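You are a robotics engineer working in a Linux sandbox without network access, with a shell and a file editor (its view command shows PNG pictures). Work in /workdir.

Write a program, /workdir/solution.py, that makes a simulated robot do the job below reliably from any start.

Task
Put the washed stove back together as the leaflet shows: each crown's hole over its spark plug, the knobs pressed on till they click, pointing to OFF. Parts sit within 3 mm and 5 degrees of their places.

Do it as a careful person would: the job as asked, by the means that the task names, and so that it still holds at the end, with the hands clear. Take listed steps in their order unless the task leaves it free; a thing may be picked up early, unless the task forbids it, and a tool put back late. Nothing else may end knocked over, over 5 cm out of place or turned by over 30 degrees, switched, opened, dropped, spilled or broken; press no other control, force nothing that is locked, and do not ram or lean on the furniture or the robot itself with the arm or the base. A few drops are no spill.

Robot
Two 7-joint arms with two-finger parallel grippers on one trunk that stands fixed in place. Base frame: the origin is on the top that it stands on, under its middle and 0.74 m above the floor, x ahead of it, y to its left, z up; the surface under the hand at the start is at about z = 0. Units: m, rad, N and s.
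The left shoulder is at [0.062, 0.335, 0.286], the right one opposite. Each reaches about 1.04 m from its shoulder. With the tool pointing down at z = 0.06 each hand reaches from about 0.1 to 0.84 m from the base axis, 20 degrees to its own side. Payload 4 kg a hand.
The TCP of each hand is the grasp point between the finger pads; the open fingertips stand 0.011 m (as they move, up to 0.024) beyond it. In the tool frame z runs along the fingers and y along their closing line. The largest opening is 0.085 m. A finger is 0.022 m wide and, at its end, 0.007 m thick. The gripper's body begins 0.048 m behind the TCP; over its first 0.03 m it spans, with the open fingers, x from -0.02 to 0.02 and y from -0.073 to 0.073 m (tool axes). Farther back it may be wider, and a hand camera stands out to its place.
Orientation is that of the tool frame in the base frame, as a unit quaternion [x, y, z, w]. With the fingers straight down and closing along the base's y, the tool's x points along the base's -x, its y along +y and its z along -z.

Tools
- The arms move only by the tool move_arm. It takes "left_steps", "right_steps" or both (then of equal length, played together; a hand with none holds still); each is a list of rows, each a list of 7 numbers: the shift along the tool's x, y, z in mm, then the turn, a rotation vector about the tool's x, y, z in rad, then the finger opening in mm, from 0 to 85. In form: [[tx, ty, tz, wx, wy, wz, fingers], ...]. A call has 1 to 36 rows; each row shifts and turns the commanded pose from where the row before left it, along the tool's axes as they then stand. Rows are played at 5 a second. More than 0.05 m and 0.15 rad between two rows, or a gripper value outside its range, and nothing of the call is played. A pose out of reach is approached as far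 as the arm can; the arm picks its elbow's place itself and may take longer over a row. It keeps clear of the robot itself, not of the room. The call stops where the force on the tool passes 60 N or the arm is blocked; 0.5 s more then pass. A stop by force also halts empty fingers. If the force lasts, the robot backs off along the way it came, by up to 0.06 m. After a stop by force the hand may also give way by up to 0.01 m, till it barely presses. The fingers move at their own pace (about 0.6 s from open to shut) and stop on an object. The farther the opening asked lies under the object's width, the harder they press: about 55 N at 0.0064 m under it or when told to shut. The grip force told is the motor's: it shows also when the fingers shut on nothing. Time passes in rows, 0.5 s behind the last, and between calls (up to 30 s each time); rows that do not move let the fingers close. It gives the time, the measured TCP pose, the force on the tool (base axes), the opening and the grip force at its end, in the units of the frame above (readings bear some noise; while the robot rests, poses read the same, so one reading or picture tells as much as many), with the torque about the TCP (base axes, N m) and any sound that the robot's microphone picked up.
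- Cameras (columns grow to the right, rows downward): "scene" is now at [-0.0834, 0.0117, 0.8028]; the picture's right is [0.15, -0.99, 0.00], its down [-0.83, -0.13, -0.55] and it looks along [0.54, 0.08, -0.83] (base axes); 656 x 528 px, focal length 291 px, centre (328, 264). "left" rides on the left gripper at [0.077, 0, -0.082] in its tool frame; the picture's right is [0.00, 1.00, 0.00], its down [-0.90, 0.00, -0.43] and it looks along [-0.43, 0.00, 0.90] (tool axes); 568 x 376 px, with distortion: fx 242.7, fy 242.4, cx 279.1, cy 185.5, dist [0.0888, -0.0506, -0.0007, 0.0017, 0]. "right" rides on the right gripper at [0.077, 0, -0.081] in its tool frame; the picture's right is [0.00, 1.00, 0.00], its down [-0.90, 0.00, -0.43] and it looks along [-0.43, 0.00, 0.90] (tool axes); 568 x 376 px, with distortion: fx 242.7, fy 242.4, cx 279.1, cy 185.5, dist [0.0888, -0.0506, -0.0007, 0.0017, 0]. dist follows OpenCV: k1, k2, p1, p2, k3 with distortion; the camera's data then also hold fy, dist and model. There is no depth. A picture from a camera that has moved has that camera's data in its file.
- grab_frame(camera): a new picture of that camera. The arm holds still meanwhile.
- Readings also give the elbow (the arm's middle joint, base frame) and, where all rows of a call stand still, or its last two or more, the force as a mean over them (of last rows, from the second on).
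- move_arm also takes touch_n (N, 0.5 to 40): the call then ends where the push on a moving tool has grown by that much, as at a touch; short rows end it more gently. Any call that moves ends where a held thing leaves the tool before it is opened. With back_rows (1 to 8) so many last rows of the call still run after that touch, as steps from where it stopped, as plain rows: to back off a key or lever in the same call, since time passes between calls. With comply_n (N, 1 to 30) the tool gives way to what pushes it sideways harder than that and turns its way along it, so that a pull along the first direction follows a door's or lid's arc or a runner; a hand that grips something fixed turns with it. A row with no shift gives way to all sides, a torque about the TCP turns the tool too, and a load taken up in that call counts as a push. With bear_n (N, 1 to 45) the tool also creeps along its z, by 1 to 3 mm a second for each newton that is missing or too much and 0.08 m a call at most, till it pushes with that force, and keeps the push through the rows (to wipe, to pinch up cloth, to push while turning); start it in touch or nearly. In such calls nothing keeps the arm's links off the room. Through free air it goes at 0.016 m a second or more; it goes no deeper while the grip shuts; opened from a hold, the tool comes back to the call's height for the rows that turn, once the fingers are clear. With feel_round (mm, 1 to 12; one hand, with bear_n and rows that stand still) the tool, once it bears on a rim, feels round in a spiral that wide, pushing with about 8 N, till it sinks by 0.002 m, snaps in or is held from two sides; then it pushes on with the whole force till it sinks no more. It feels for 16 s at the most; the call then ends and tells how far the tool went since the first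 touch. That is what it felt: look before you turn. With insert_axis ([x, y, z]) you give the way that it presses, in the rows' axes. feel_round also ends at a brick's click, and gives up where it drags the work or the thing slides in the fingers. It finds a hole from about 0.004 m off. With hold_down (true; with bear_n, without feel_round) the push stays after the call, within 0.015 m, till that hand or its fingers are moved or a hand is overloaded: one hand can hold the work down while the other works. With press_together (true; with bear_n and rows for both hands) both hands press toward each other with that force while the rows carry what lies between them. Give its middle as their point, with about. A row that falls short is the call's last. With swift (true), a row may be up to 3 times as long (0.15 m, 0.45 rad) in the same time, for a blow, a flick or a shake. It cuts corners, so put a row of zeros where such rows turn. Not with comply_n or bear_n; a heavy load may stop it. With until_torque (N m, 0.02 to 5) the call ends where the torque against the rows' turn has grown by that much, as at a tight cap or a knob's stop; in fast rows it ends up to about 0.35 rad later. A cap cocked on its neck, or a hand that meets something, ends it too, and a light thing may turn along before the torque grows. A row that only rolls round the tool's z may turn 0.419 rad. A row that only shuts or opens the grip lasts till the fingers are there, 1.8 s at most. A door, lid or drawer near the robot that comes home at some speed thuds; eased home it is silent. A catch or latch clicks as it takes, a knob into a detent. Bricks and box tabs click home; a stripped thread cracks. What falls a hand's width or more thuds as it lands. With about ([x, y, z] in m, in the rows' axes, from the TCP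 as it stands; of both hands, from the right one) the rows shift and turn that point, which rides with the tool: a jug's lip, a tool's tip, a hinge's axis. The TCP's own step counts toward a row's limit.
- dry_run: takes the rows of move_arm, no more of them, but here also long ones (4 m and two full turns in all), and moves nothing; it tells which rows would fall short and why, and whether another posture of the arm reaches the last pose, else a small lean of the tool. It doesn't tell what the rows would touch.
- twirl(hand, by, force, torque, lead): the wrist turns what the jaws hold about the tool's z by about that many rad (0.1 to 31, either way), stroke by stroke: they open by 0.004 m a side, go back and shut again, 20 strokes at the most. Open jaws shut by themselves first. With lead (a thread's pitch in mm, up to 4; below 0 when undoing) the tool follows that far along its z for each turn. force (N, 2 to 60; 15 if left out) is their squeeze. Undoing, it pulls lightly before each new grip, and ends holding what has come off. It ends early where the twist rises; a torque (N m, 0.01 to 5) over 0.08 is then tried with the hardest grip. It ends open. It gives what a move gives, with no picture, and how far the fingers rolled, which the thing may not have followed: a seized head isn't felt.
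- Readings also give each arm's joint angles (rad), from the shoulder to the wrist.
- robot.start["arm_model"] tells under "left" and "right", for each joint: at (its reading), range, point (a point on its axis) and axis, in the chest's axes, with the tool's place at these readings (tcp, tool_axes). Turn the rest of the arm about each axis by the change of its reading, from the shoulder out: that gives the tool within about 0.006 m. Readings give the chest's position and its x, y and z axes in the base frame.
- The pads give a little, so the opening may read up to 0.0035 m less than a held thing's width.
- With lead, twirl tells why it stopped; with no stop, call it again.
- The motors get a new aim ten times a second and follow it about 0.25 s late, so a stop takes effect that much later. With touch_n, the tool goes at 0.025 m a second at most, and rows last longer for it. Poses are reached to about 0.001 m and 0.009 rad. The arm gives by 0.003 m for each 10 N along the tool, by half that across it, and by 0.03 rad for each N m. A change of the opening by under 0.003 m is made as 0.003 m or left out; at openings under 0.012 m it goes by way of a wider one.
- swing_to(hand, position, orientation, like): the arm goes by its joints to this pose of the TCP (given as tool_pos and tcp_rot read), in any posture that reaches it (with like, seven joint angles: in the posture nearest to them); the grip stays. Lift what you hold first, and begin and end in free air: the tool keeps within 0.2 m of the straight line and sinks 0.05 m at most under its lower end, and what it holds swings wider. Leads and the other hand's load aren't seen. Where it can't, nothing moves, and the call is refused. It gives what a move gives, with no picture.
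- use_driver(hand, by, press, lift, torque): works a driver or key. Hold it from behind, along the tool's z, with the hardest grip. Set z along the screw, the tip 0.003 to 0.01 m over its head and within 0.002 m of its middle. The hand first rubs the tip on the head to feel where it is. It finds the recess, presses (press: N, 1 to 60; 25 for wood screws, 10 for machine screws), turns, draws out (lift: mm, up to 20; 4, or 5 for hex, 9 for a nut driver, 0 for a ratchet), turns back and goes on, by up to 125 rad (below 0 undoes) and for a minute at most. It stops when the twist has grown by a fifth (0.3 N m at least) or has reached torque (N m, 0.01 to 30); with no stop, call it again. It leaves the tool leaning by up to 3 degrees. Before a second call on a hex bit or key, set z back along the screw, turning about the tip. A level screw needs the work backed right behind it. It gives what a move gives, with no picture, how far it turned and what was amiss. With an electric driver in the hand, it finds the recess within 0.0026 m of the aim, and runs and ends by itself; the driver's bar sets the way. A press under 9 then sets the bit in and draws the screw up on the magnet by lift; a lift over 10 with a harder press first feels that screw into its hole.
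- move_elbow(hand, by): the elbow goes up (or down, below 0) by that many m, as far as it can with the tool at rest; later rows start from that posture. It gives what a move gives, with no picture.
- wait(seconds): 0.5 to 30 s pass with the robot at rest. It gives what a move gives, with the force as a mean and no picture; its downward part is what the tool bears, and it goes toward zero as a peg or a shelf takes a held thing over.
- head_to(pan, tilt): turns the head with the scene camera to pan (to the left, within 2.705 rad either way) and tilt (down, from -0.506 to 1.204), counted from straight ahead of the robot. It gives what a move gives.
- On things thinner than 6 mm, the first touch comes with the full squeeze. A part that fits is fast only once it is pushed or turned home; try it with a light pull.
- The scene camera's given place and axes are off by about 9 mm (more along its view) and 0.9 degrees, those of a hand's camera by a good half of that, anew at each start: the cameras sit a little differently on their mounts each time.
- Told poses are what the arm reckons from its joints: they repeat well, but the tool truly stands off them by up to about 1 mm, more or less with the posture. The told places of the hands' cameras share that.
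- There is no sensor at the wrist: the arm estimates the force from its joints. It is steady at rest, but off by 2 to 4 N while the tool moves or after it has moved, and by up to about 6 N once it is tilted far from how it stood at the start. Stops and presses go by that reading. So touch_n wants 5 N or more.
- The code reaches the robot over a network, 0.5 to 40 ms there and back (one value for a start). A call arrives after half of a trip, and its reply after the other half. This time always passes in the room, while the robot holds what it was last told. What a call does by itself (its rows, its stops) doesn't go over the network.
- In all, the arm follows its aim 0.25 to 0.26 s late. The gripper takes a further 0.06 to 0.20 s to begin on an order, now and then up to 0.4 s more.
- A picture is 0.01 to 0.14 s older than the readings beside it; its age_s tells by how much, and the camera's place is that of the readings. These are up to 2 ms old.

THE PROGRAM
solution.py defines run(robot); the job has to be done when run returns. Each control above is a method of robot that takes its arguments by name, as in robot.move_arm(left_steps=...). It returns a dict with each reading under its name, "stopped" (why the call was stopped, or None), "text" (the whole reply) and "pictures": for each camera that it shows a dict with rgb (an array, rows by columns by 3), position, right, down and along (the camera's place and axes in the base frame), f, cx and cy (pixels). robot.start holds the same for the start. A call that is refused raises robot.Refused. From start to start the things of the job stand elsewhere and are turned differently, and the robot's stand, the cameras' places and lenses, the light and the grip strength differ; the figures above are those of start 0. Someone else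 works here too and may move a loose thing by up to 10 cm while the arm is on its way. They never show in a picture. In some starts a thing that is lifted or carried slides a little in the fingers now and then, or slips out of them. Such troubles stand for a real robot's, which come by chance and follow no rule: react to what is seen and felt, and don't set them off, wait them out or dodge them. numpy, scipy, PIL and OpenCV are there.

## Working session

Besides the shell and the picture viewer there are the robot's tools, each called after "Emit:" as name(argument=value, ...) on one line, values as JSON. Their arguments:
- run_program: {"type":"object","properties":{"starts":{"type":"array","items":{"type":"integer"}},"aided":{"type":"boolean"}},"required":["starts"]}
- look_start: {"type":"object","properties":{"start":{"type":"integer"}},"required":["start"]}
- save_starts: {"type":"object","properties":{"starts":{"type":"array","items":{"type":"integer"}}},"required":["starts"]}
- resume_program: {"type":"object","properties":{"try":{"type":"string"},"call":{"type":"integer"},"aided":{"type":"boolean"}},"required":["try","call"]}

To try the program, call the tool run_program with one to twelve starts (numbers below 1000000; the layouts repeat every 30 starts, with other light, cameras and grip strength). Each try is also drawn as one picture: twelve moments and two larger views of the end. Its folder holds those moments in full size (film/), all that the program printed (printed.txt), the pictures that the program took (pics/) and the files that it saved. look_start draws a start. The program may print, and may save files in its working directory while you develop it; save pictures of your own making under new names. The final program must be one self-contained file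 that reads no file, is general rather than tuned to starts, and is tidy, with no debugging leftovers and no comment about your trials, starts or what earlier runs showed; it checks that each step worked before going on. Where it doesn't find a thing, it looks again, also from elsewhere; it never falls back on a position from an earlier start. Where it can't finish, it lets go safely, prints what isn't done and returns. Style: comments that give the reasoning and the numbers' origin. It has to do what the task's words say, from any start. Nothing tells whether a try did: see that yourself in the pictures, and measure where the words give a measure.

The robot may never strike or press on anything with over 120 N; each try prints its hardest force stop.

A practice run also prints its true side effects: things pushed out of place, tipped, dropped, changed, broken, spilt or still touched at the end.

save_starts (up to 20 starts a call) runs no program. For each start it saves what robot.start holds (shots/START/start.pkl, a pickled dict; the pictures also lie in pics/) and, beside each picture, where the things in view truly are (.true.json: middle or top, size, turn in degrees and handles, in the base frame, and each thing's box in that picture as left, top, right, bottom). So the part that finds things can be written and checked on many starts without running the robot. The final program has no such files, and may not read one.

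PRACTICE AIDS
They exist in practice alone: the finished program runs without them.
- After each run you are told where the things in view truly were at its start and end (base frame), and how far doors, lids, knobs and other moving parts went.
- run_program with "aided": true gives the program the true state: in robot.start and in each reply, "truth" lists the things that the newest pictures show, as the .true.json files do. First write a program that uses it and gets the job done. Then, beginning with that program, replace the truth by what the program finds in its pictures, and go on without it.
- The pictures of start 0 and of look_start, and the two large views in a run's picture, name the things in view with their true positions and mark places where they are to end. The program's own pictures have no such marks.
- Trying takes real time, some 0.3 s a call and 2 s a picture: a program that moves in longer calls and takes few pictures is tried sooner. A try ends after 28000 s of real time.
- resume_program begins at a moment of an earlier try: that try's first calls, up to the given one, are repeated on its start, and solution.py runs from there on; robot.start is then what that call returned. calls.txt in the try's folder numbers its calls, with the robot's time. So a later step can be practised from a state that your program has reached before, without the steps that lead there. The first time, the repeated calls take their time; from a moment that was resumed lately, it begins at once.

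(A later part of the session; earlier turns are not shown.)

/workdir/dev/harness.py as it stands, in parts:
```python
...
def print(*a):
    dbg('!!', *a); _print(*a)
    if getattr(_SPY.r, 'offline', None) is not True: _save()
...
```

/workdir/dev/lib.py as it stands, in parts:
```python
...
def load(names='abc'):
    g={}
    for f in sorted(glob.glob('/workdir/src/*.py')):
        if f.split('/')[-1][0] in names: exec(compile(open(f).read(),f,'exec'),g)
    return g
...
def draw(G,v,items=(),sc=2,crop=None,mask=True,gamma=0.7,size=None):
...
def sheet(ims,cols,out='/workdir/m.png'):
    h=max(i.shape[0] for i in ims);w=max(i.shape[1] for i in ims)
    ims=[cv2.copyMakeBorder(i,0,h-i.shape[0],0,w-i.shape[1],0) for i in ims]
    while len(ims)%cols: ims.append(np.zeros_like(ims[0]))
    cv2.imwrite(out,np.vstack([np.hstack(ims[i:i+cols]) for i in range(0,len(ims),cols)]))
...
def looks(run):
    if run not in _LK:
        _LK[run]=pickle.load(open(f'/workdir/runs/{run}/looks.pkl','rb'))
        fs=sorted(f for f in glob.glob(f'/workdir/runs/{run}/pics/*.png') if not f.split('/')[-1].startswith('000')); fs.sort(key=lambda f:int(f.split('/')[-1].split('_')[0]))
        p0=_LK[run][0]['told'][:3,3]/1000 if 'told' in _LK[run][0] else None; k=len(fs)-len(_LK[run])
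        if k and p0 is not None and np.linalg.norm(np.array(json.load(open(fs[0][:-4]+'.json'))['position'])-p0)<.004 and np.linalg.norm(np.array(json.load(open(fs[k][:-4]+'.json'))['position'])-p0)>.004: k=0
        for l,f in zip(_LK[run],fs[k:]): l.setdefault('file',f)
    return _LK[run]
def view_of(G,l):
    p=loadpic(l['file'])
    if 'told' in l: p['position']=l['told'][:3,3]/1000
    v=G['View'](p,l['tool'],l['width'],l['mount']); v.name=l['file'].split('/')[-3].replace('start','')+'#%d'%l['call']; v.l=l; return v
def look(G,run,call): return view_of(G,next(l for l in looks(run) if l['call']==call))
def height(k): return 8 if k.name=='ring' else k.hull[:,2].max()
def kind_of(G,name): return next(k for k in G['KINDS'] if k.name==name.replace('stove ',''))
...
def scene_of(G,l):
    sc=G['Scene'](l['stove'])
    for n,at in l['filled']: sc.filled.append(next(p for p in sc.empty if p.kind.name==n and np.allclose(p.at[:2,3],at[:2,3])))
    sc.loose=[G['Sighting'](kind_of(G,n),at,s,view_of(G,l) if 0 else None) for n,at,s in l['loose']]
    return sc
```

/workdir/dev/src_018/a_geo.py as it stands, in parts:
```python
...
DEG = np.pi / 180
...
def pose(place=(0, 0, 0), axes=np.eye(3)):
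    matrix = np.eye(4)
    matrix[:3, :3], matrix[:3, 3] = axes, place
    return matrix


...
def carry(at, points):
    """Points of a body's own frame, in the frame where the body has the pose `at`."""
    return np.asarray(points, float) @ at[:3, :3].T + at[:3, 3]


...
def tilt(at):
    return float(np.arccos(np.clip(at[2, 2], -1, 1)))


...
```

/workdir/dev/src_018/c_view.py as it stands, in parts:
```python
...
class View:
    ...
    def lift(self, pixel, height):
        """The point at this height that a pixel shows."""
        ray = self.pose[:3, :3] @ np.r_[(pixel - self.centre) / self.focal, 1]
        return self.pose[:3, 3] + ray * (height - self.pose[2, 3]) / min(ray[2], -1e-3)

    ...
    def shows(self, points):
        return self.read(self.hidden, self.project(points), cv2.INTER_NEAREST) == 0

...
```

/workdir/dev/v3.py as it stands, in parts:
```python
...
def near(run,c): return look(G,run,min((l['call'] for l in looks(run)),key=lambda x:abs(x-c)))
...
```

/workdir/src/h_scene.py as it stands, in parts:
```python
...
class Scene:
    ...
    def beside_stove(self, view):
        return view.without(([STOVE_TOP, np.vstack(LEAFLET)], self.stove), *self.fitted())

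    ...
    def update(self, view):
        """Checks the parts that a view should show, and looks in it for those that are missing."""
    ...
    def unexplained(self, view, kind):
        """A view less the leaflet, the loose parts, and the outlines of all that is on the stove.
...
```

Emit:
run_program(starts=[38,39,41,42,44,45,46,49,51,55,56,97], aided=true)

```text
start 38: the program ran to its end; ended at 555 s after 309 calls; force stops 0; side effects: none; picture: runs/019_start38/film.png
truly, at the start (base frame, m): table stove middle [0.358, 0.092, 0.045], turned -93.0 degrees; stove ring middle [0.29, 0.532, 0.019], turned -88.0 degrees; large stove crown middle [0.35, 0.403, 0.027], turned -13.0 degrees; centre stove cap middle [0.531, 0.391, 0.018], turned -88.0 degrees; large trivet middle [0.49, 0.566, 0.037], turned -178.0 degrees; small stove crown middle [0.365, -0.19, 0.019], turned -110.0 degrees; small stove cap middle [0.275, -0.19, 0.018], turned -90.0 degrees; small trivet middle [0.485, -0.2, 0.037], turned -105.0 degrees; medium stove crown middle [0.365, -0.275, 0.02], turned 60.0 degrees; medium stove cap middle [0.275, -0.28, 0.018], turned -90.0 degrees; medium trivet middle [0.508, -0.402, 0.035], turned -52.0 degrees; stove knob middle [0.17, 0.387, 0.014], turned -162.0 degrees; stove knob middle [0.356, -0.38, 0.022], turned -178.0 degrees; stove knob middle [0.275, -0.365, 0.022], turned -40.0 degrees; stove leaflet middle [0.631, 0.109, 0.133], turned -88.0 degrees; teal trivet board middle [0.385, -0.27, 0.009], turned -90.0 degrees
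truly, at the end (base frame, m): table stove middle [0.358, 0.092, 0.045], turned -93.0 degrees; stove ring middle [0.397, 0.208, 0.099], turned -152.0 degrees; large stove crown middle [0.396, 0.209, 0.092], turned -52.0 degrees; centre stove cap middle [0.397, 0.21, 0.112], turned -105.0 degrees; large trivet middle [0.397, 0.209, 0.095], turned 86.0 degrees; small stove crown middle [0.388, 0.078, 0.084], turned 37.0 degrees; small stove cap middle [0.389, 0.078, 0.096], turned -79.0 degrees; small trivet middle [0.39, 0.078, 0.095], turned -94.0 degrees; medium stove crown middle [0.382, -0.043, 0.085], turned -24.0 degrees; medium stove cap middle [0.382, -0.043, 0.098], turned -54.0 degrees; medium trivet middle [0.382, -0.042, 0.095], turned -4.0 degrees; stove knob middle [0.269, 0.217, 0.082], turned -93.0 degrees; stove knob middle [0.261, 0.086, 0.082], turned -93.0 degrees; stove knob middle [0.254, -0.035, 0.082], turned -93.0 degrees; yellow t-shirt middle [0.174, -0.6, 0.022], its own corners (two of the hem, then the upper outer ends) [[0.224, -0.576, 0.003], [0.169, -0.606, 0.002], [0.141, -0.538, 0.001], [0.217, -0.715, 0.001]], the middle of its top edge [0.128, -0.635, 0.002], 22% lying open; teal burner board middle [0.393, 0.47, 0.009], turned -88.0 degrees
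medium cap: it slipped out of the fingers
medium trivet: it slipped out of the fingers
the stove is put together

start 39: the program ran to its end; ended at 417 s after 236 calls; force stops 0; side effects: none; picture: runs/019_start39/film.png
truly, at the start (base frame, m): table stove middle [0.367, 0.087, 0.045], turned -91.0 degrees; stove ring middle [0.284, 0.523, 0.019], turned -93.0 degrees; large stove crown middle [0.331, 0.388, 0.027], turned -18.0 degrees; centre stove cap middle [0.509, 0.358, 0.018], turned -93.0 degrees; large trivet middle [0.544, 0.531, 0.035], turned 143.0 degrees; small stove crown middle [0.365, -0.19, 0.019], turned -110.0 degrees; small stove cap middle [0.275, -0.19, 0.018], turned -90.0 degrees; small trivet middle [0.485, -0.2, 0.037], turned -105.0 degrees; medium stove crown middle [0.365, -0.275, 0.02], turned 60.0 degrees; medium stove cap middle [0.275, -0.28, 0.018], turned -90.0 degrees; medium trivet middle [0.468, -0.4, 0.037], turned -2.0 degrees; stove knob middle [0.235, 0.384, 0.022], turned -68.0 degrees; stove knob middle [0.368, -0.392, 0.022], turned 179.0 degrees; stove knob middle [0.288, -0.388, 0.022], turned -10.0 degrees; stove leaflet middle [0.64, 0.09, 0.133], turned -90.0 degrees; teal trivet board middle [0.385, -0.27, 0.009], turned -90.0 degrees
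truly, at the end (base frame, m): table stove middle [0.367, 0.087, 0.045], turned -91.0 degrees; stove ring middle [0.402, 0.209, 0.099], turned -154.0 degrees; large stove crown middle [0.402, 0.208, 0.092], turned -51.0 degrees; centre stove cap middle [0.401, 0.207, 0.112], turned 175.0 degrees; large trivet middle [0.401, 0.207, 0.095], turned 89.0 degrees; small stove crown middle [0.399, 0.075, 0.084], turned 39.0 degrees; small stove cap middle [0.399, 0.075, 0.096], turned -106.0 degrees; small trivet middle [0.399, 0.075, 0.095], turned -91.0 degrees; medium stove crown middle [0.396, -0.046, 0.085], turned -22.0 degrees; medium stove cap middle [0.397, -0.045, 0.098], turned -61.0 degrees; medium trivet middle [0.396, -0.046, 0.095], turned 89.0 degrees; stove knob middle [0.273, 0.209, 0.082], turned -91.0 degrees; stove knob middle [0.271, 0.077, 0.082], turned -91.0 degrees; stove knob middle [0.269, -0.044, 0.082], turned -91.0 degrees; yellow t-shirt middle [0.173, -0.6, 0.022], its own corners (two of the hem, then the upper outer ends) [[0.224, -0.577, 0.003], [0.169, -0.606, 0.002], [0.141, -0.538, 0.001], [0.217, -0.715, 0.001]], the middle of its top edge [0.128, -0.635, 0.002], 22% lying open; teal burner board middle [0.38, 0.451, 0.009], turned -93.0 degrees
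the stove is put together

start 41: the program ran to its end; ended at 1029 s after 441 calls; force stops 0; side effects: none; picture: runs/019_start41/film.png
truly, at the start (base frame, m): table stove middle [0.35, 0.091, 0.045], turned -89.0 degrees; stove ring middle [0.296, 0.533, 0.019], turned -89.0 degrees; large stove crown middle [0.354, 0.402, 0.027], turned -14.0 degrees; centre stove cap middle [0.534, 0.386, 0.018], turned -89.0 degrees; large trivet middle [0.52, 0.587, 0.035], turned -82.0 degrees; small stove crown middle [0.365, -0.19, 0.019], turned -110.0 degrees; small stove cap middle [0.275, -0.19, 0.018], turned -90.0 degrees; small trivet middle [0.485, -0.2, 0.037], turned -105.0 degrees; medium stove crown middle [0.365, -0.275, 0.02], turned 60.0 degrees; medium stove cap middle [0.275, -0.28, 0.018], turned -90.0 degrees; medium trivet middle [0.521, -0.37, 0.035], turned 153.0 degrees; stove knob middle [0.259, 0.391, 0.022], turned -64.0 degrees; stove knob middle [0.399, -0.389, 0.022], turned 25.0 degrees; stove knob middle [0.24, -0.394, 0.022], turned -12.0 degrees; stove leaflet middle [0.624, 0.09, 0.133], turned -88.0 degrees; teal trivet board middle [0.385, -0.27, 0.009], turned -90.0 degrees
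truly, at the end (base frame, m): table stove middle [0.35, 0.091, 0.045], turned -89.0 degrees; stove ring middle [0.379, 0.211, 0.099], turned -147.0 degrees; large stove crown middle [0.379, 0.212, 0.092], turned -48.0 degrees; centre stove cap middle [0.379, 0.212, 0.112], turned -177.0 degrees; large trivet middle [0.38, 0.211, 0.095], turned -178.0 degrees; small stove cap middle [0.383, 0.08, 0.096], turned -104.0 degrees; small trivet middle [0.383, 0.08, 0.095], turned -88.0 degrees; medium stove crown middle [0.386, -0.041, 0.085], turned -19.0 degrees; medium stove cap middle [0.386, -0.041, 0.098], turned -59.0 degrees; medium trivet middle [0.386, -0.04, 0.095], turned -179.0 degrees; stove knob middle [0.251, 0.209, 0.082], turned -89.0 degrees; stove knob middle [0.255, 0.077, 0.082], turned -89.0 degrees; stove knob middle [0.421, -0.127, 0.019], turned 117.0 degrees; yellow t-shirt middle [0.174, -0.6, 0.022], its own corners (two of the hem, then the upper outer ends) [[0.224, -0.576, 0.003], [0.169, -0.606, 0.002], [0.141, -0.538, 0.001], [0.217, -0.715, 0.001]], the middle of its top edge [0.128, -0.635, 0.002], 22% lying open; teal burner board middle [0.398, 0.469, 0.009], turned -89.0 degrees; towel middle [0.179, 0.796, 0.024], its own corners [[0.228, 0.734, 0.02], [0.117, 0.678, 0.004], [0.186, 0.742, 0.064], [0.291, 0.967, 0.001]], 24% lying open
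medium trivet: it slipped out of the fingers
knob: it slipped out of the fingers
knob: it isn't where it was
knob: no grip reaches it
knob: it isn't where it was
knob: it isn't where it was
knob: it isn't where it was
knob: no grip reaches it
knob: the two looks at it disagree
knob: it isn't where it was
knob: it isn't where it was
not in place: knob

start 42: the program ran to its end; ended at 474 s after 261 calls; force stops 0; side effects: none; picture: runs/019_start42/film.png
truly, at the start (base frame, m): table stove middle [0.374, 0.149, 0.045], turned -90.0 degrees; stove ring middle [0.289, 0.588, 0.019], turned -91.0 degrees; large stove crown middle [0.341, 0.455, 0.027], turned -16.0 degrees; centre stove cap middle [0.52, 0.432, 0.018], turned -91.0 degrees; large trivet middle [0.523, 0.606, 0.035], turned -156.0 degrees; small stove crown middle [0.365, -0.14, 0.019], turned -110.0 degrees; small stove cap middle [0.275, -0.14, 0.018], turned -90.0 degrees; small trivet middle [0.485, -0.15, 0.037], turned -105.0 degrees; medium stove crown middle [0.365, -0.225, 0.02], turned 60.0 degrees; medium stove cap middle [0.275, -0.23, 0.018], turned -90.0 degrees; medium trivet middle [0.498, -0.358, 0.035], turned -25.0 degrees; stove knob middle [0.246, 0.448, 0.022], turned -66.0 degrees; stove knob middle [0.341, -0.352, 0.02], turned 144.0 degrees; stove knob middle [0.239, -0.296, 0.022], turned 108.0 degrees; stove leaflet middle [0.641, 0.153, 0.133], turned -89.0 degrees; teal trivet board middle [0.385, -0.22, 0.009], turned -90.0 degrees
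truly, at the end (base frame, m): table stove middle [0.374, 0.149, 0.045], turned -90.0 degrees; stove ring middle [0.405, 0.27, 0.099], turned -152.0 degrees; large stove crown middle [0.406, 0.27, 0.092], turned -50.0 degrees; centre stove cap middle [0.406, 0.27, 0.112], turned 179.0 degrees; large trivet middle [0.407, 0.269, 0.095], turned 90.0 degrees; small stove crown middle [0.406, 0.138, 0.084], turned 40.0 degrees; small stove cap middle [0.407, 0.139, 0.096], turned -75.0 degrees; small trivet middle [0.406, 0.138, 0.095], turned -90.0 degrees; medium stove crown middle [0.406, 0.017, 0.085], turned -20.0 degrees; medium stove cap middle [0.406, 0.016, 0.098], turned -76.0 degrees; medium trivet middle [0.406, 0.017, 0.095], turned 0.0 degrees; stove knob middle [0.278, 0.27, 0.082], turned -90.0 degrees; stove knob middle [0.278, 0.017, 0.082], turned -90.0 degrees; stove knob middle [0.278, 0.138, 0.082], turned -90.0 degrees; teal burner board middle [0.387, 0.52, 0.009], turned -91.0 degrees; yellow t-shirt middle [0.173, -0.55, 0.022], its own corners (two of the hem, then the upper outer ends) [[0.224, -0.526, 0.003], [0.169, -0.556, 0.002], [0.141, -0.488, 0.001], [0.217, -0.665, 0.001]], the middle of its top edge [0.128, -0.585, 0.002], 22% lying open
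the stove is put together

start 44: the program ran to its end; ended at 547 s after 296 calls; force stops 0; side effects: none; picture: runs/019_start44/film.png
truly, at the start (base frame, m): table stove middle [0.381, 0.084, 0.045], turned -91.0 degrees; stove ring middle [0.279, 0.543, 0.019], turned -90.0 degrees; large stove crown middle [0.333, 0.411, 0.027], turned -15.0 degrees; centre stove cap middle [0.513, 0.391, 0.018], turned -90.0 degrees; large trivet middle [0.531, 0.573, 0.035], turned 137.0 degrees; small stove crown middle [0.365, -0.19, 0.019], turned -110.0 degrees; small stove cap middle [0.275, -0.19, 0.018], turned -90.0 degrees; small trivet middle [0.485, -0.2, 0.037], turned -105.0 degrees; medium stove crown middle [0.365, -0.275, 0.02], turned 60.0 degrees; medium stove cap middle [0.275, -0.28, 0.018], turned -90.0 degrees; medium trivet middle [0.52, -0.401, 0.034], turned 117.0 degrees; stove knob middle [0.206, 0.398, 0.02], turned -162.0 degrees; stove knob middle [0.355, -0.36, 0.022], turned -125.0 degrees; stove knob middle [0.263, -0.361, 0.022], turned 74.0 degrees; teal trivet board middle [0.385, -0.27, 0.009], turned -90.0 degrees; stove leaflet middle [0.647, 0.105, 0.133], turned -90.0 degrees
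truly, at the end (base frame, m): table stove middle [0.381, 0.084, 0.045], turned -91.0 degrees; stove ring middle [0.417, 0.205, 0.099], turned -171.0 degrees; large stove crown middle [0.416, 0.205, 0.092], turned -51.0 degrees; centre stove cap middle [0.415, 0.205, 0.112], turned 173.0 degrees; large trivet middle [0.417, 0.204, 0.095], turned 89.0 degrees; small stove crown middle [0.413, 0.071, 0.084], turned 39.0 degrees; small stove cap middle [0.414, 0.071, 0.096], turned -48.0 degrees; small trivet middle [0.414, 0.072, 0.095], turned -91.0 degrees; medium stove crown middle [0.411, -0.049, 0.085], turned -21.0 degrees; medium stove cap middle [0.411, -0.049, 0.098], turned -66.0 degrees; medium trivet middle [0.411, -0.05, 0.095], turned 179.0 degrees; stove knob middle [0.283, -0.047, 0.082], turned -91.0 degrees; stove knob middle [0.285, 0.074, 0.082], turned -91.0 degrees; stove knob middle [0.287, 0.206, 0.082], turned -91.0 degrees; yellow t-shirt middle [0.174, -0.6, 0.022], its own corners (two of the hem, then the upper outer ends) [[0.224, -0.576, 0.003], [0.169, -0.606, 0.002], [0.141, -0.538, 0.001], [0.217, -0.715, 0.001]], the middle of its top edge [0.128, -0.635, 0.002], 22% lying open; teal burner board middle [0.379, 0.477, 0.009], turned -90.0 degrees
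ring: it slipped out of the fingers
centre cap: it slipped out of the fingers
knob: the fingers didn't close on it rightly
knob: it isn't where it was
the stove is put together

start 45: the program ran to its end; ended at 470 s after 267 calls; force stops 0; side effects: none; picture: runs/019_start45/film.png
truly, at the start (base frame, m): table stove middle [0.356, 0.097, 0.045], turned -93.0 degrees; stove ring middle [0.285, 0.521, 0.019], turned -88.0 degrees; large stove crown middle [0.345, 0.391, 0.027], turned -13.0 degrees; centre stove cap middle [0.526, 0.38, 0.018], turned -88.0 degrees; large trivet middle [0.462, 0.569, 0.037], turned -99.0 degrees; small stove crown middle [0.365, -0.19, 0.019], turned -110.0 degrees; small stove cap middle [0.275, -0.19, 0.018], turned -90.0 degrees; small trivet middle [0.485, -0.2, 0.037], turned -105.0 degrees; medium stove crown middle [0.365, -0.313, 0.02], turned 8.0 degrees; medium stove cap middle [0.275, -0.28, 0.018], turned -90.0 degrees; medium trivet middle [0.519, -0.376, 0.035], turned -51.0 degrees; stove knob middle [0.212, 0.389, 0.018], turned -6.0 degrees; stove knob middle [0.323, -0.403, 0.019], turned -160.0 degrees; stove knob middle [0.232, -0.382, 0.022], turned -105.0 degrees; stove leaflet middle [0.628, 0.093, 0.133], turned -88.0 degrees; teal trivet board middle [0.385, -0.27, 0.009], turned -90.0 degrees
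truly, at the end (base frame, m): table stove middle [0.356, 0.097, 0.045], turned -93.0 degrees; stove ring middle [0.394, 0.214, 0.099], turned -151.0 degrees; large stove crown middle [0.393, 0.214, 0.092], turned -52.0 degrees; centre stove cap middle [0.393, 0.215, 0.112], turned -165.0 degrees; large trivet middle [0.394, 0.216, 0.095], turned 178.0 degrees; small stove crown middle [0.387, 0.084, 0.084], turned 37.0 degrees; small stove cap middle [0.388, 0.084, 0.096], turned -63.0 degrees; small trivet middle [0.388, 0.083, 0.095], turned -92.0 degrees; medium stove cap middle [0.383, -0.037, 0.098], turned -63.0 degrees; medium trivet middle [0.382, -0.037, 0.095], turned -3.0 degrees; stove knob middle [0.26, 0.089, 0.082], turned -92.0 degrees; stove knob middle [0.266, 0.221, 0.082], turned -92.0 degrees; stove knob middle [0.254, -0.032, 0.082], turned -92.0 degrees; yellow t-shirt middle [0.174, -0.6, 0.022], its own corners (two of the hem, then the upper outer ends) [[0.224, -0.576, 0.003], [0.169, -0.606, 0.002], [0.141, -0.538, 0.001], [0.217, -0.715, 0.001]], the middle of its top edge [0.128, -0.635, 0.002], 22% lying open; teal burner board middle [0.387, 0.459, 0.009], turned -88.0 degrees; towel middle [0.179, 0.796, 0.024], its own corners [[0.228, 0.734, 0.02], [0.117, 0.678, 0.004], [0.186, 0.742, 0.064], [0.291, 0.967, 0.001]], 24% lying open
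medium trivet: it slipped out of the fingers
the stove is put together

start 46: the program ran to its end; ended at 477 s after 261 calls; force stops 0; side effects: none; picture: runs/019_start46/film.png
truly, at the start (base frame, m): table stove middle [0.369, 0.093, 0.045], turned -89.0 degrees; stove ring middle [0.309, 0.542, 0.019], turned -94.0 degrees; large stove crown middle [0.355, 0.407, 0.027], turned -19.0 degrees; centre stove cap middle [0.533, 0.375, 0.018], turned -94.0 degrees; large trivet middle [0.544, 0.5, 0.037], turned -13.0 degrees; small stove crown middle [0.21, -0.157, 0.011], turned 176.0 degrees; small stove cap middle [0.275, -0.19, 0.018], turned -90.0 degrees; small trivet middle [0.485, -0.2, 0.037], turned -105.0 degrees; medium stove crown middle [0.365, -0.275, 0.02], turned 60.0 degrees; medium stove cap middle [0.275, -0.28, 0.018], turned -90.0 degrees; medium trivet middle [0.482, -0.33, 0.037], turned -70.0 degrees; stove knob middle [0.178, 0.406, 0.014], turned -124.0 degrees; stove knob middle [0.37, -0.206, 0.022], turned -180.0 degrees; stove knob middle [0.294, -0.408, 0.018], turned 170.0 degrees; stove leaflet middle [0.638, 0.097, 0.133], turned -91.0 degrees; teal trivet board middle [0.385, -0.27, 0.009], turned -90.0 degrees
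truly, at the end (base frame, m): table stove middle [0.369, 0.093, 0.045], turned -89.0 degrees; stove ring middle [0.398, 0.214, 0.099], turned -153.0 degrees; large stove crown middle [0.398, 0.214, 0.092], turned -49.0 degrees; centre stove cap middle [0.399, 0.214, 0.112], turned 162.0 degrees; large trivet middle [0.399, 0.215, 0.095], turned -89.0 degrees; small stove crown middle [0.402, 0.082, 0.084], turned 41.0 degrees; small stove cap middle [0.403, 0.083, 0.096], turned -104.0 degrees; small trivet middle [0.401, 0.082, 0.095], turned -89.0 degrees; medium stove crown middle [0.403, -0.039, 0.085], turned -19.0 degrees; medium stove cap middle [0.403, -0.039, 0.098], turned -60.0 degrees; medium trivet middle [0.404, -0.039, 0.095], turned 1.0 degrees; stove knob middle [0.271, 0.212, 0.082], turned -89.0 degrees; stove knob middle [0.273, 0.08, 0.082], turned -89.0 degrees; stove knob middle [0.275, -0.041, 0.082], turned -89.0 degrees; yellow t-shirt middle [0.174, -0.6, 0.022], its own corners (two of the hem, then the upper outer ends) [[0.224, -0.576, 0.003], [0.169, -0.606, 0.002], [0.141, -0.538, 0.001], [0.217, -0.715, 0.001]], the middle of its top edge [0.128, -0.635, 0.002], 22% lying open; teal burner board middle [0.404, 0.469, 0.009], turned -94.0 degrees
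the stove is put together

start 49: the program ran to its end; ended at 507 s after 276 calls; force stops 0; side effects: none; picture: runs/019_start49/film.png
truly, at the start (base frame, m): table stove middle [0.322, 0.139, 0.045], turned -90.0 degrees; stove ring middle [0.23, 0.576, 0.019], turned -90.0 degrees; large stove crown middle [0.286, 0.444, 0.027], turned -15.0 degrees; centre stove cap middle [0.466, 0.427, 0.018], turned -90.0 degrees; large trivet middle [0.409, 0.616, 0.037], turned 3.0 degrees; small stove crown middle [0.315, -0.14, 0.019], turned -110.0 degrees; small stove cap middle [0.225, -0.14, 0.018], turned -90.0 degrees; small trivet middle [0.435, -0.15, 0.037], turned -105.0 degrees; medium stove crown middle [0.315, -0.225, 0.02], turned 60.0 degrees; medium stove cap middle [0.225, -0.23, 0.018], turned -90.0 degrees; medium trivet middle [0.493, -0.304, 0.035], turned -180.0 degrees; stove knob middle [0.393, -0.332, 0.022], turned -72.0 degrees; stove knob middle [0.232, -0.343, 0.022], turned -135.0 degrees; stove leaflet middle [0.58, 0.158, 0.133], turned -90.0 degrees; teal trivet board middle [0.335, -0.22, 0.009], turned -90.0 degrees
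truly, at the end (base frame, m): table stove middle [0.322, 0.139, 0.045], turned -90.0 degrees; stove ring middle [0.353, 0.259, 0.099], turned -165.0 degrees; large stove crown middle [0.354, 0.26, 0.092], turned -50.0 degrees; centre stove cap middle [0.353, 0.259, 0.112], turned -179.0 degrees; large trivet middle [0.353, 0.259, 0.095], turned -90.0 degrees; small stove crown middle [0.354, 0.128, 0.084], turned 41.0 degrees; small stove cap middle [0.355, 0.128, 0.096], turned -120.0 degrees; small trivet middle [0.354, 0.126, 0.095], turned -89.0 degrees; medium stove crown middle [0.355, 0.006, 0.085], turned -20.0 degrees; medium stove cap middle [0.354, 0.006, 0.098], turned -74.0 degrees; medium trivet middle [0.355, 0.006, 0.095], turned -180.0 degrees; stove knob middle [0.226, 0.126, 0.082], turned -90.0 degrees; stove knob middle [0.227, 0.005, 0.082], turned -90.0 degrees; stove knob middle [0.225, 0.258, 0.082], turned -89.0 degrees; teal burner board middle [0.331, 0.511, 0.009], turned -90.0 degrees; yellow t-shirt middle [0.123, -0.55, 0.022], its own corners (two of the hem, then the upper outer ends) [[0.174, -0.526, 0.003], [0.119, -0.556, 0.002], [0.091, -0.488, 0.001], [0.167, -0.665, 0.001]], the middle of its top edge [0.078, -0.585, 0.002], 22% lying open
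large crown: it doesn't sit rightly
the stove is put together

start 51: the program ran to its end; ended at 541 s after 297 calls; force stops 0; side effects: none; picture: runs/019_start51/film.png
truly, at the start (base frame, m): table stove middle [0.367, 0.094, 0.045], turned -90.0 degrees; stove ring middle [0.279, 0.536, 0.019], turned -84.0 degrees; large stove crown middle [0.348, 0.41, 0.027], turned -9.0 degrees; centre stove cap middle [0.529, 0.41, 0.018], turned -84.0 degrees; large trivet middle [0.543, 0.58, 0.035], turned 27.0 degrees; small stove crown middle [0.365, -0.19, 0.019], turned -110.0 degrees; small stove cap middle [0.275, -0.19, 0.018], turned -90.0 degrees; small trivet middle [0.506, -0.206, 0.037], turned 105.0 degrees; medium stove crown middle [0.365, -0.275, 0.02], turned 60.0 degrees; medium stove cap middle [0.275, -0.28, 0.018], turned -90.0 degrees; medium trivet middle [0.529, -0.357, 0.036], turned -166.0 degrees; stove knob middle [0.254, 0.392, 0.022], turned -59.0 degrees; stove knob middle [0.31, -0.375, 0.022], turned -46.0 degrees; stove knob middle [0.247, -0.355, 0.022], turned -130.0 degrees; stove leaflet middle [0.625, 0.096, 0.133], turned -92.0 degrees; teal trivet board middle [0.385, -0.27, 0.009], turned -90.0 degrees
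truly, at the end (base frame, m): table stove middle [0.367, 0.094, 0.045], turned -90.0 degrees; stove ring middle [0.4, 0.215, 0.099], turned -146.0 degrees; large stove crown middle [0.4, 0.215, 0.092], turned -51.0 degrees; centre stove cap middle [0.401, 0.215, 0.112], turned -114.0 degrees; large trivet middle [0.4, 0.214, 0.095], turned -90.0 degrees; small stove cap middle [0.401, 0.083, 0.096], turned -90.0 degrees; small trivet middle [0.399, 0.082, 0.095], turned 90.0 degrees; medium stove crown middle [0.398, -0.039, 0.085], turned -20.0 degrees; medium stove cap middle [0.399, -0.04, 0.098], turned -65.0 degrees; medium trivet middle [0.399, -0.038, 0.095], turned -90.0 degrees; stove knob middle [0.272, 0.215, 0.082], turned -90.0 degrees; stove knob middle [0.271, 0.083, 0.082], turned -90.0 degrees; stove knob middle [0.271, -0.038, 0.082], turned -90.0 degrees; yellow t-shirt middle [0.173, -0.6, 0.022], its own corners (two of the hem, then the upper outer ends) [[0.224, -0.577, 0.003], [0.169, -0.606, 0.002], [0.141, -0.538, 0.001], [0.217, -0.715, 0.001]], the middle of its top edge [0.128, -0.635, 0.002], 22% lying open; teal burner board middle [0.386, 0.48, 0.009], turned -84.0 degrees; towel middle [0.179, 0.796, 0.024], its own corners [[0.229, 0.734, 0.02], [0.118, 0.678, 0.004], [0.186, 0.742, 0.064], [0.291, 0.967, 0.001]], 24% lying open
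medium cap: it slipped out of the fingers
medium trivet: it doesn't sit rightly
medium trivet: the two looks at it disagree
the stove is put together

start 55: the program ran to its end; ended at 537 s after 301 calls; force stops 0; side effects: none; picture: runs/019_start55/film.png
truly, at the start (base frame, m): table stove middle [0.375, 0.084, 0.045], turned -90.0 degrees; stove ring middle [0.285, 0.517, 0.019], turned -90.0 degrees; large stove crown middle [0.341, 0.385, 0.027], turned -15.0 degrees; centre stove cap middle [0.521, 0.367, 0.018], turned -90.0 degrees; large trivet middle [0.547, 0.499, 0.037], turned -19.0 degrees; small stove crown middle [0.384, -0.175, 0.019], turned -77.0 degrees; small stove cap middle [0.275, -0.19, 0.018], turned -90.0 degrees; small trivet middle [0.485, -0.2, 0.037], turned -105.0 degrees; medium stove crown middle [0.367, -0.318, 0.02], turned -97.0 degrees; medium stove cap middle [0.275, -0.28, 0.018], turned -90.0 degrees; medium trivet middle [0.49, -0.403, 0.036], turned -108.0 degrees; stove knob middle [0.169, 0.402, 0.014], turned -138.0 degrees; stove knob middle [0.47, -0.294, 0.022], turned 3.0 degrees; stove knob middle [0.223, -0.359, 0.022], turned -46.0 degrees; stove leaflet middle [0.64, 0.09, 0.133], turned -90.0 degrees; teal trivet board middle [0.385, -0.27, 0.009], turned -90.0 degrees
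truly, at the end (base frame, m): table stove middle [0.375, 0.084, 0.045], turned -90.0 degrees; stove ring middle [0.408, 0.205, 0.099], turned -152.0 degrees; large stove crown middle [0.408, 0.205, 0.092], turned -51.0 degrees; centre stove cap middle [0.409, 0.204, 0.112], turned -90.0 degrees; large trivet middle [0.408, 0.205, 0.095], turned -90.0 degrees; small stove crown middle [0.408, 0.072, 0.084], turned 40.0 degrees; small stove cap middle [0.408, 0.073, 0.096], turned -106.0 degrees; small trivet middle [0.407, 0.072, 0.095], turned -90.0 degrees; medium stove crown middle [0.406, -0.049, 0.085], turned -19.0 degrees; medium stove cap middle [0.407, -0.05, 0.098], turned -60.0 degrees; medium trivet middle [0.408, -0.049, 0.095], turned -90.0 degrees; stove knob middle [0.28, 0.205, 0.082], turned -90.0 degrees; stove knob middle [0.279, -0.048, 0.082], turned -90.0 degrees; stove knob middle [0.279, 0.073, 0.082], turned -90.0 degrees; yellow t-shirt middle [0.174, -0.6, 0.022], its own corners (two of the hem, then the upper outer ends) [[0.224, -0.576, 0.003], [0.169, -0.606, 0.002], [0.141, -0.538, 0.001], [0.217, -0.715, 0.001]], the middle of its top edge [0.128, -0.635, 0.002], 22% lying open; teal burner board middle [0.386, 0.451, 0.009], turned -90.0 degrees
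medium crown: the two looks at it disagree
medium trivet: it slipped out of the fingers
knob: it slipped out of the fingers
the stove is put together

start 56: the program ran to its end; ended at 480 s after 258 calls; force stops 0; side effects: none; picture: runs/019_start56/film.png
truly, at the start (base frame, m): table stove middle [0.351, 0.085, 0.045], turned -87.0 degrees; stove ring middle [0.283, 0.534, 0.019], turned -88.0 degrees; large stove crown middle [0.342, 0.404, 0.027], turned -13.0 degrees; centre stove cap middle [0.523, 0.392, 0.018], turned -88.0 degrees; large trivet middle [0.509, 0.551, 0.037], turned 159.0 degrees; small stove crown middle [0.339, -0.184, 0.019], turned 97.0 degrees; small stove cap middle [0.273, -0.191, 0.018], turned -90.0 degrees; small trivet middle [0.483, -0.202, 0.037], turned -105.0 degrees; medium stove crown middle [0.362, -0.276, 0.02], turned 60.0 degrees; medium stove cap middle [0.272, -0.281, 0.018], turned -90.0 degrees; medium trivet middle [0.479, -0.332, 0.037], turned -70.0 degrees; stove knob middle [0.177, 0.391, 0.014], turned 99.0 degrees; stove knob middle [0.366, -0.384, 0.022], turned 9.0 degrees; stove knob middle [0.263, -0.39, 0.022], turned 48.0 degrees; teal trivet board middle [0.382, -0.271, 0.009], turned -90.0 degrees; stove leaflet middle [0.636, 0.102, 0.133], turned -93.0 degrees
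truly, at the end (base frame, m): table stove middle [0.351, 0.085, 0.045], turned -87.0 degrees; stove ring middle [0.377, 0.207, 0.099], turned -146.0 degrees; large stove crown middle [0.377, 0.207, 0.092], turned -49.0 degrees; centre stove cap middle [0.379, 0.207, 0.112], turned -159.0 degrees; large trivet middle [0.378, 0.207, 0.095], turned 93.0 degrees; small stove cap middle [0.384, 0.075, 0.096], turned -102.0 degrees; small trivet middle [0.384, 0.075, 0.095], turned -87.0 degrees; medium stove cap middle [0.39, -0.047, 0.098], turned -58.0 degrees; medium trivet middle [0.389, -0.046, 0.095], turned 3.0 degrees; stove knob middle [0.261, -0.052, 0.082], turned -87.0 degrees; stove knob middle [0.255, 0.069, 0.082], turned -87.0 degrees; stove knob middle [0.249, 0.201, 0.082], turned -88.0 degrees; yellow t-shirt middle [0.174, -0.6, 0.022], its own corners (two of the hem, then the upper outer ends) [[0.224, -0.576, 0.003], [0.169, -0.606, 0.002], [0.141, -0.538, 0.001], [0.217, -0.715, 0.001]], the middle of its top edge [0.128, -0.635, 0.002], 22% lying open; teal burner board middle [0.385, 0.471, 0.009], turned -88.0 degrees; towel middle [0.179, 0.796, 0.024], its own corners [[0.228, 0.734, 0.02], [0.117, 0.678, 0.004], [0.186, 0.742, 0.064], [0.291, 0.967, 0.001]], 24% lying open; teal trivet board middle [0.382, -0.271, 0.009], turned -90.0 degrees
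the stove is put together

start 97: the program ran to its end; ended at 570 s after 317 calls; force stops 0; side effects: none; picture: runs/019_start97/film.png
truly, at the start (base frame, m): table stove middle [0.311, 0.093, 0.045], turned -94.0 degrees; stove ring middle [0.225, 0.517, 0.019], turned -88.0 degrees; large stove crown middle [0.283, 0.387, 0.027], turned -13.0 degrees; centre stove cap middle [0.464, 0.373, 0.018], turned -88.0 degrees; large trivet middle [0.399, 0.604, 0.035], turned 159.0 degrees; small stove crown middle [0.345, -0.213, 0.019], turned -33.0 degrees; small stove cap middle [0.24, -0.193, 0.018], turned -93.0 degrees; small trivet middle [0.449, -0.213, 0.037], turned -108.0 degrees; medium stove crown middle [0.347, -0.314, 0.02], turned -98.0 degrees; medium stove cap middle [0.235, -0.283, 0.018], turned -93.0 degrees; medium trivet middle [0.478, -0.351, 0.037], turned -93.0 degrees; stove knob middle [0.155, 0.393, 0.019], turned 19.0 degrees; stove knob middle [0.329, -0.399, 0.022], turned 159.0 degrees; stove knob middle [0.212, -0.367, 0.022], turned -178.0 degrees; stove leaflet middle [0.59, 0.09, 0.133], turned -90.0 degrees; teal trivet board middle [0.346, -0.278, 0.009], turned -93.0 degrees
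truly, at the end (base frame, m): table stove middle [0.311, 0.093, 0.045], turned -94.0 degrees; stove ring middle [0.351, 0.209, 0.099], turned 162.0 degrees; large stove crown middle [0.351, 0.211, 0.092], turned -53.0 degrees; centre stove cap middle [0.352, 0.21, 0.112], turned -108.0 degrees; large trivet middle [0.351, 0.211, 0.095], turned 86.0 degrees; small stove cap middle [0.343, 0.08, 0.096], turned -82.0 degrees; small trivet middle [0.343, 0.079, 0.095], turned -94.0 degrees; medium stove crown middle [0.333, -0.042, 0.085], turned -24.0 degrees; medium stove cap middle [0.333, -0.042, 0.098], turned -68.0 degrees; medium trivet middle [0.334, -0.041, 0.095], turned -94.0 degrees; stove knob middle [0.215, 0.088, 0.082], turned -94.0 degrees; stove knob middle [0.224, 0.22, 0.082], turned -94.0 degrees; stove knob middle [0.206, -0.032, 0.082], turned -94.0 degrees; teal burner board middle [0.327, 0.454, 0.009], turned -88.0 degrees; yellow t-shirt middle [0.124, -0.6, 0.022], its own corners (two of the hem, then the upper outer ends) [[0.174, -0.576, 0.003], [0.119, -0.606, 0.002], [0.091, -0.538, 0.001], [0.167, -0.715, 0.001]], the middle of its top edge [0.078, -0.635, 0.002], 22% lying open; towel middle [0.129, 0.796, 0.024], its own corners [[0.178, 0.734, 0.02], [0.067, 0.678, 0.004], [0.136, 0.742, 0.064], [0.241, 0.967, 0.001]], 24% lying open
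knob: no grip reaches it
knob: no grip reaches it
the stove is put together
```

```bash
cd /workdir; cp -r src dev/src_019; awk '/knob: it slipped/{f=1} f' runs/019_start41/log.txt | grep -v '^#.*\(move\|dry\)' | grep -v 'STOVE\|INSEAT\|PROBE\|SEATED\|MEASURE [^k]' | head -62 | cut -c1-200
```

```text
!! knob: it slipped out of the fingers
===== knob t432.1
#251 pic right
  LOOSE *knob [241, -512, 14] 0.61
#253 pic right
  LOOSE 
#255 pic right
  LOOSE *knob [420, -141, 13] 0.73 t24
  SEEK knob [ 314.2 -238.     0. ] -> [] TRUE [251. 209.  82.] h1.0 t0
#258 pic left
  LOOSE 
#260 pic left
  LOOSE 
#262 pic left
  LOOSE 
#265 pic right
  LOOSE 
#267 pic right
  LOOSE 
#269 pic right
  LOOSE 
#271 pic right
  LOOSE 
#273 pic right
  LOOSE *knob [240, -513, 14] 0.53 t22
  PLAN knob 22 c2.3 right pitch 0 w12.5 roll -53->125 goal [257.8 -44.2 67.8 h1.4 t0.1] 
#275 pic right
  LOOSE 
!! knob: it isn't where it was
===== knob t502.7
#278 pic right
  LOOSE *knob [240, -520, 4] 0.55 t21
#280 pic right
  LOOSE 
#282 pic right
  LOOSE *knob [424, -127, 4] 0.50
  SEEK knob [ 314.2 -238.     0. ] -> [] TRUE [251. 209.  82.] h1.0 t0
#285 pic left
  LOOSE 
#287 pic left
  LOOSE 
#289 pic left
  LOOSE 
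#292 pic right
  LOOSE 
#294 pic right
  LOOSE *knob [354, -114, 4] 0.57 t27
  PLAN knob 0 []
!! knob: no grip reaches it
===== knob t560.7
#296 pic right
  LOOSE *knob [417, -125, 14] 0.63 t22
#298 pic right
  LOOSE 
#300 pic right
  LOOSE *knob [420, -138, 14] 0.69 t18
  SEEK knob [ 314.2 -238.     0. ] -> [] TRUE [251. 209.  82.] h1.0 t0
#303 pic left
  LOOSE 
#305 pic left
  LOOSE 
#307 pic left
```

```bash
cd /workdir/dev; cat > t4.py <<'E'
from lib import *
G=load('abcdefgh'); run=sys.argv[1]; p=np.array(eval(sys.argv[2]),float); ims=[]
for c in sys.argv[3:]:
    v=look(G,run,int(c)); ims.append(draw(G,v,sc=.8,gamma=.6)); ims.append(draw(G,v,crop=(p,50),size=300,gamma=.6))
sheet(ims,4)
E
python3 t4.py 019_start41 421,-127,19 251 253 255 282; grep -A3 -B6 'knob: it slipped' ../runs/019_start41/log.txt | cut -c1-260; python3 -c "
from lib import *
for l in looks('019_start41'):
    if l['call']==255: print([t for t in l['truth'] if 'knob' in t['name']])
"; cat f2.py
```

```text
  MEASURE knob 2 [239.3 -393.6 7.4 h79.1 t0.0] s0.90 n142 ERR [-0.7  0.4 -1.2] dh 1.1 tilt 0.0/0 from (-0.1 0.4 0.2 | 0.0 -0.0 0.6)
#244 move_arm r t423.8 n8 {'touch_n': 10} [ 242.4 -393.6   42.9] F [0.3, -0.9, -0.6] w 48.3 q [1, 32, 25, 139, -20, 29, 30] ["right joints allow a turn about the tool's z of: [4.887, -4.712]"]
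#245 move_arm r t425.1 n2  [ 242.2 -393.5   42.9] F [0.4, -0.7, -0.8] w 33.9 q [1, 32, 25, 139, -20, 29, 30] ["right joints allow a turn about the tool's z of: [4.887, -4.712]"]
#246 move_arm r t428.5 n24  [ 311.2 -234.7  132.6] F [1.1, -0.2, 0.5] w 0.0 q [42, 14, 34, 132, -20, 40, -45] ["right joints allow a turn about the tool's z of: [3.491, -5.934]", 'heard: thud', 'stopped in row 14 (right hand): the held thing left the tool; the
#247 move_arm r t429.4 n2  [ 311.2 -234.7  132.6] F [1.3, -0.1, 0.4] w 0.0 q [42, 14, 34, 132, -20, 40, -45] ["right joints allow a turn about the tool's z of: [3.491, -5.934]"]
#248 move_arm r t430.7 n2  [ 311.2 -234.7  132.6] F [1.2, -0.2, 0.5] w 47.7 q [42, 14, 34, 132, -20, 40, -45] ["right joints allow a turn about the tool's z of: [3.491, -5.934]"]
!! knob: it slipped out of the fingers
#249 move_arm r t432.1 n4  [ 312.2 -236.3  192.5] F [1.8, -0.8, -0.5] w 47.7 q [46, 5, 35, 126, -10, 52, -55] ["right joints allow a turn about the tool's z of: [2.094, -4.014]"]
===== knob t432.1
#250 move_arm r t436.3 n18  [ 321.6 -195.3  171.8] F [1.1, -0.9, 1.7] w 85.1 q [42, 9, 17, 125, -4, 46, 59] ["right joints allow a turn about the tool's z of: [5.585, -2.094]"]
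[{'name': 'stove knob', 'centre': [0.251, 0.209, 0.082], 'size': [0.036, 0.036, 0.027], 'yaw': -89.0, 'tilt': 0, 'foot_top_z': [0.068, 0.095]}, {'name': 'stove knob', 'centre': [0.255, 0.077, 0.082], 'size': [0.036, 0.036, 0.027], 'yaw': -89.0, 'tilt': 0, 'foot_top_z': [0.068, 0.095]}, {'name': 'stove knob', 'centre': [0.421, -0.127, 0.019], 'size': [0.036, 0.036, 0.027], 'yaw': 117.0, 'tilt': 92, 'foot_top_z': [-0.001, 0.039]}]
"""Offline test of search() on the seek views that followed each drop."""
from lib import *
import re,os
G=load('abcdefgh'); globals().update({k:G[k] for k in('pose','carry','tilt','DEG','Z')})
def cases(runs):
    for run in runs:
        L=looks(run); log=open(f'/workdir/runs/{run}/log.txt').read().split('\n'); n=0
        for x in log:
            if x.startswith('#'): n=int(x[1:].split()[0])
            m=re.match(r'!! (.*): it slipped',x)
            if m:
                V=[]
                for l in L:
                    if l['call']>n:
                        if 'seek' in l['stack'] and len(V)<3: V.append(l)
                        elif V: break
                if len(V)>=2: yield run,n,m[1],V
def setup(name,V):
    k=kind_of(G,name); sc=scene_of(G,V[0]); views=[view_of(G,l) for l in V]
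    T=[t for l in V for t in l['truth'] if t['name'].replace('stove ','')==name]
    others=[s.pose for s in sc.loose if s.kind is k]+[sc.stove@p.at for p in sc.filled if p.kind is k]
    T=[t for t in T if all(np.hypot(*(np.array(t['centre'][:2])*1000-o[:2,3]))>12 for o in others)]
    c=views[0].lift(views[0].centre,30); T.sort(key=lambda t:np.hypot(*(np.array(t['centre'][:2])*1000-c[:2])))
    return k,sc,views,(T[0] if T else None)
if __name__=='__main__':
    ims=[]; sel=sys.argv[2] if len(sys.argv)>2 else '.'
    for run,n,name,V in cases(sys.argv[1].split(',')):
        if not re.search(sel,f'{run} {n} {name}'): continue
        k,sc,views,t=setup(name,V); U=[sc.unexplained(v,k) for v in views]; t0=time.time(); near=views[0].lift(views[0].centre,30); S=sorted(G['search'](k,[sc.beside_stove(u) for u in U],[8],near)+G['search'](k,U,[69.7,94.7],near),key=lambda s:-s.score); dt=time.time()-t0
        def err(s): return (np.linalg.norm(carry(s.pose,Z*height(k)/2)-np.array(t['centre'])*1000),abs(tilt(s.pose)/DEG-(min(t['tilt'],180-t['tilt']) if k.is_flat else t['tilt']))) if t else (999,999)
        ok=lambda s: err(s)[0]<8 and err(s)[1]<14
        good=next((s for s in S if ok(s)),None); bad=next((s for s in S if not ok(s)),None)
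        print(f"{'ok ' if ok(S[0]) else 'BAD'} {run[4:]} {n} {name} z{t and t['centre'][2]} t{t and t['tilt']} | good",good and f'{good.score:.2f} e{err(good)[0]:.1f}/{err(good)[1]:.0f}','| bad',bad and f'{bad.score:.2f} e{err(bad)[0]:.0f} t{tilt(bad.pose)/DEG:.0f}',f'{dt:.0f}s',flush=True)
        if len(sys.argv)>3:
            c=np.array(t['centre'])*1000
            for u in U: ims.append(draw(G,u,[(k.whole,S[0].pose)],crop=(c,k.radius*1.4+8),size=250,gamma=.6))
    if ims: sheet(ims,6)
```

View /workdir/m.png

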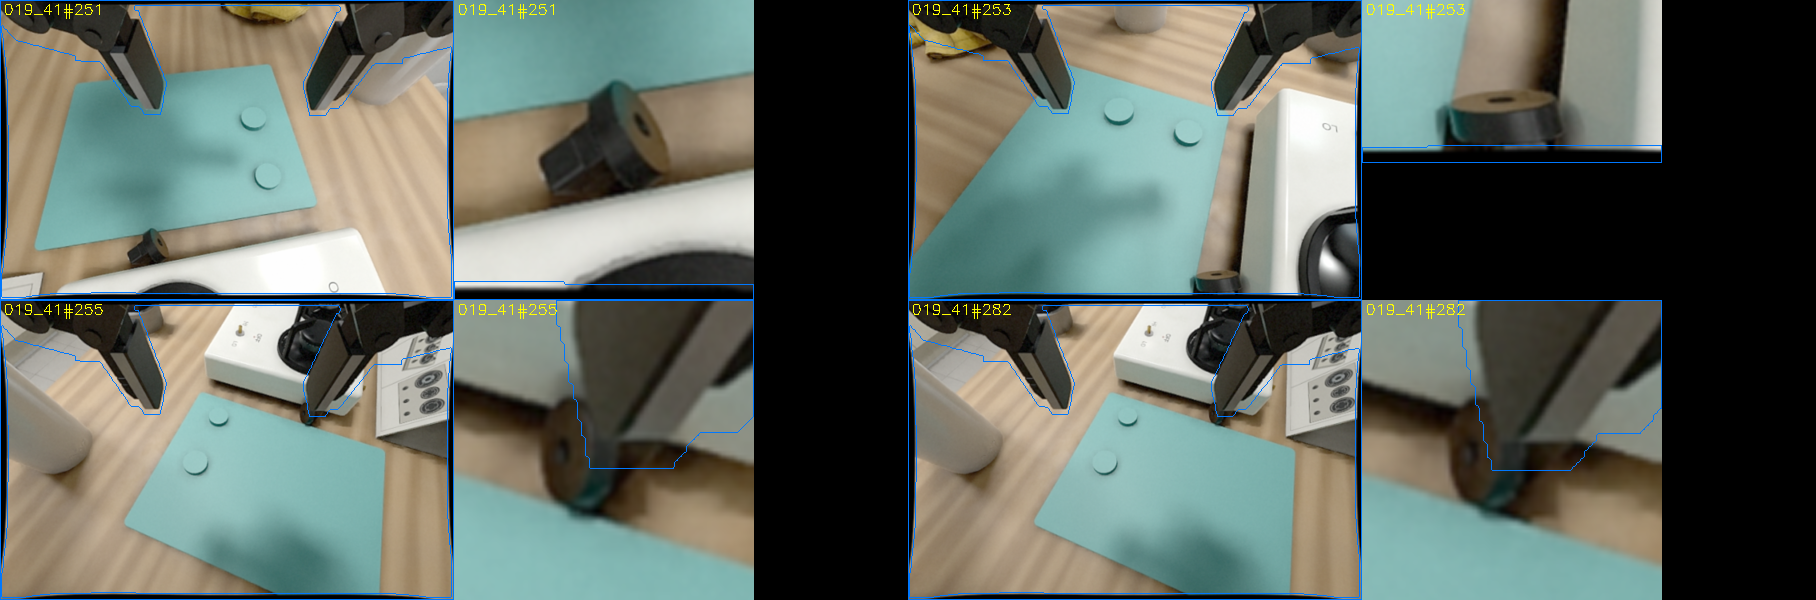

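```bash
cd /workdir/dev; cat > t5.py <<'E'
from lib import *
G=load('abcdefgh'); globals().update({k:G[k] for k in('pose','carry','tilt','DEG','Z')})
run,name,p=sys.argv[1],sys.argv[2],np.array(eval(sys.argv[3]),float); k=kind_of(G,name); ims=[]
for grp in sys.argv[4:]:
    V=[next(l for l in looks(run) if l['call']==int(c)) for c in grp.split(',')]; sc=scene_of(G,V[0]); sc.loose=[s for s in sc.loose if s.kind is not k]
    views=[view_of(G,l) for l in V]; U=[sc.unexplained(v,k) for v in views]; near=views[0].lift(views[0].centre,10)
    S=sorted(G['search'](k,[sc.beside_stove(u) for u in U],[8],near)+G['search'](k,U,[69.7,94.7],near),key=lambda s:-s.score)
    mid=lambda s:carry(s.pose,Z*height(k)/2)
    print(grp,near.round(),[(round(s.score,2),int(np.linalg.norm(mid(s)-p)),round(tilt(s.pose)/DEG)) for s in S[:7]])
    b=next((s for s in S if np.linalg.norm(mid(s)-p)<25),None)
    if b:
        for u in U: ims.append(draw(G,sc.beside_stove(u),[(k.whole,b.pose)],crop=(p,45),size=250,gamma=.6))
sheet(ims,6)
E
python3 t5.py 019_start41 knob 421,-127,19 251 251,253 251,253,255; grep SEEK ../runs/019_start41/log.txt | cut -c1-90 | tail -12; python3 - <<'E'
from lib import *
G=load('abcdefgh'); p=np.array([421,-127,19.])
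print([(l['call'],l['stack'][2][:6],int(np.linalg.norm(v.pose[:3,3]-p))) for l in looks('019_start41') if l['call']>250 for v in [view_of(G,l)] if scene_of(G,l).beside_stove(v).shows(p+G['rim'](25,0,8)).all()])
E
```

```text
251 [ 317. -233.   10.] [(np.float64(0.48), 2, 124), (np.float64(0.46), 5, 138), (np.float64(0.45), 5, 18), (np.float64(0.44), 2, 121), (np.float64(0.44), 146, 91), (np.float64(0.34), 301, 40), (np.float64(0.34), 296, 24)]
251,253 [ 317. -233.   10.] [(np.float64(0.57), 3, 124), (np.float64(0.54), 8, 138), (np.float64(0.53), 1, 116), (np.float64(0.43), 3, 17), (np.float64(0.34), 301, 40), (np.float64(0.34), 296, 24), (np.float64(0.32), 304, 20)]
251,253,255 [ 317. -233.   10.] [(np.float64(0.46), 2, 14), (np.float64(0.44), 1, 116), (np.float64(0.42), 7, 135), (np.float64(0.42), 6, 122), (np.float64(0.35), 107, 13), (np.float64(0.34), 271, 21), (np.float64(0.3), 110, 142)]
  SEEK medium trivet [ 519.7 -366.8    0. ] -> [('[501.6 -394.6 5.1 h-2.4 t6.1]', np.float
  SEEK knob [ 314.2 -238.     0. ] -> [] TRUE [251. 209.  82.] h1.0 t0
  SEEK knob [ 314.2 -238.     0. ] -> [] TRUE [251. 209.  82.] h1.0 t0
  SEEK knob [ 314.2 -238.     0. ] -> [] TRUE [251. 209.  82.] h1.0 t0
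  SEEK knob [ 314.2 -238.     0. ] -> [] TRUE [251. 209.  82.] h1.0 t0
  SEEK knob [ 314.2 -238.     0. ] -> [] TRUE [251. 209.  82.] h1.0 t0
  SEEK knob [ 314.2 -238.     0. ] -> [] TRUE [251. 209.  82.] h1.0 t0
  SEEK knob [ 314.2 -238.     0. ] -> [('[409.4 -132.0 19.5 h153.5 t96.2]', np.float64(0.6
  SEEK knob [ 423.5 -125.6    2.8] -> [] TRUE [251. 209.  82.] h1.0 t0
  SEEK knob [ 423.5 -125.6    2.8] -> [] TRUE [251. 209.  82.] h1.0 t0
[(273, 'locate', 303), (318, 'locate', 302), (321, 'move', 207), (370, 'locate', 304), (373, 'move', 219), (401, 'move', 215), (411, 'seek', 301), (424, 'seek', 302), (439, 'move', 255)]
```

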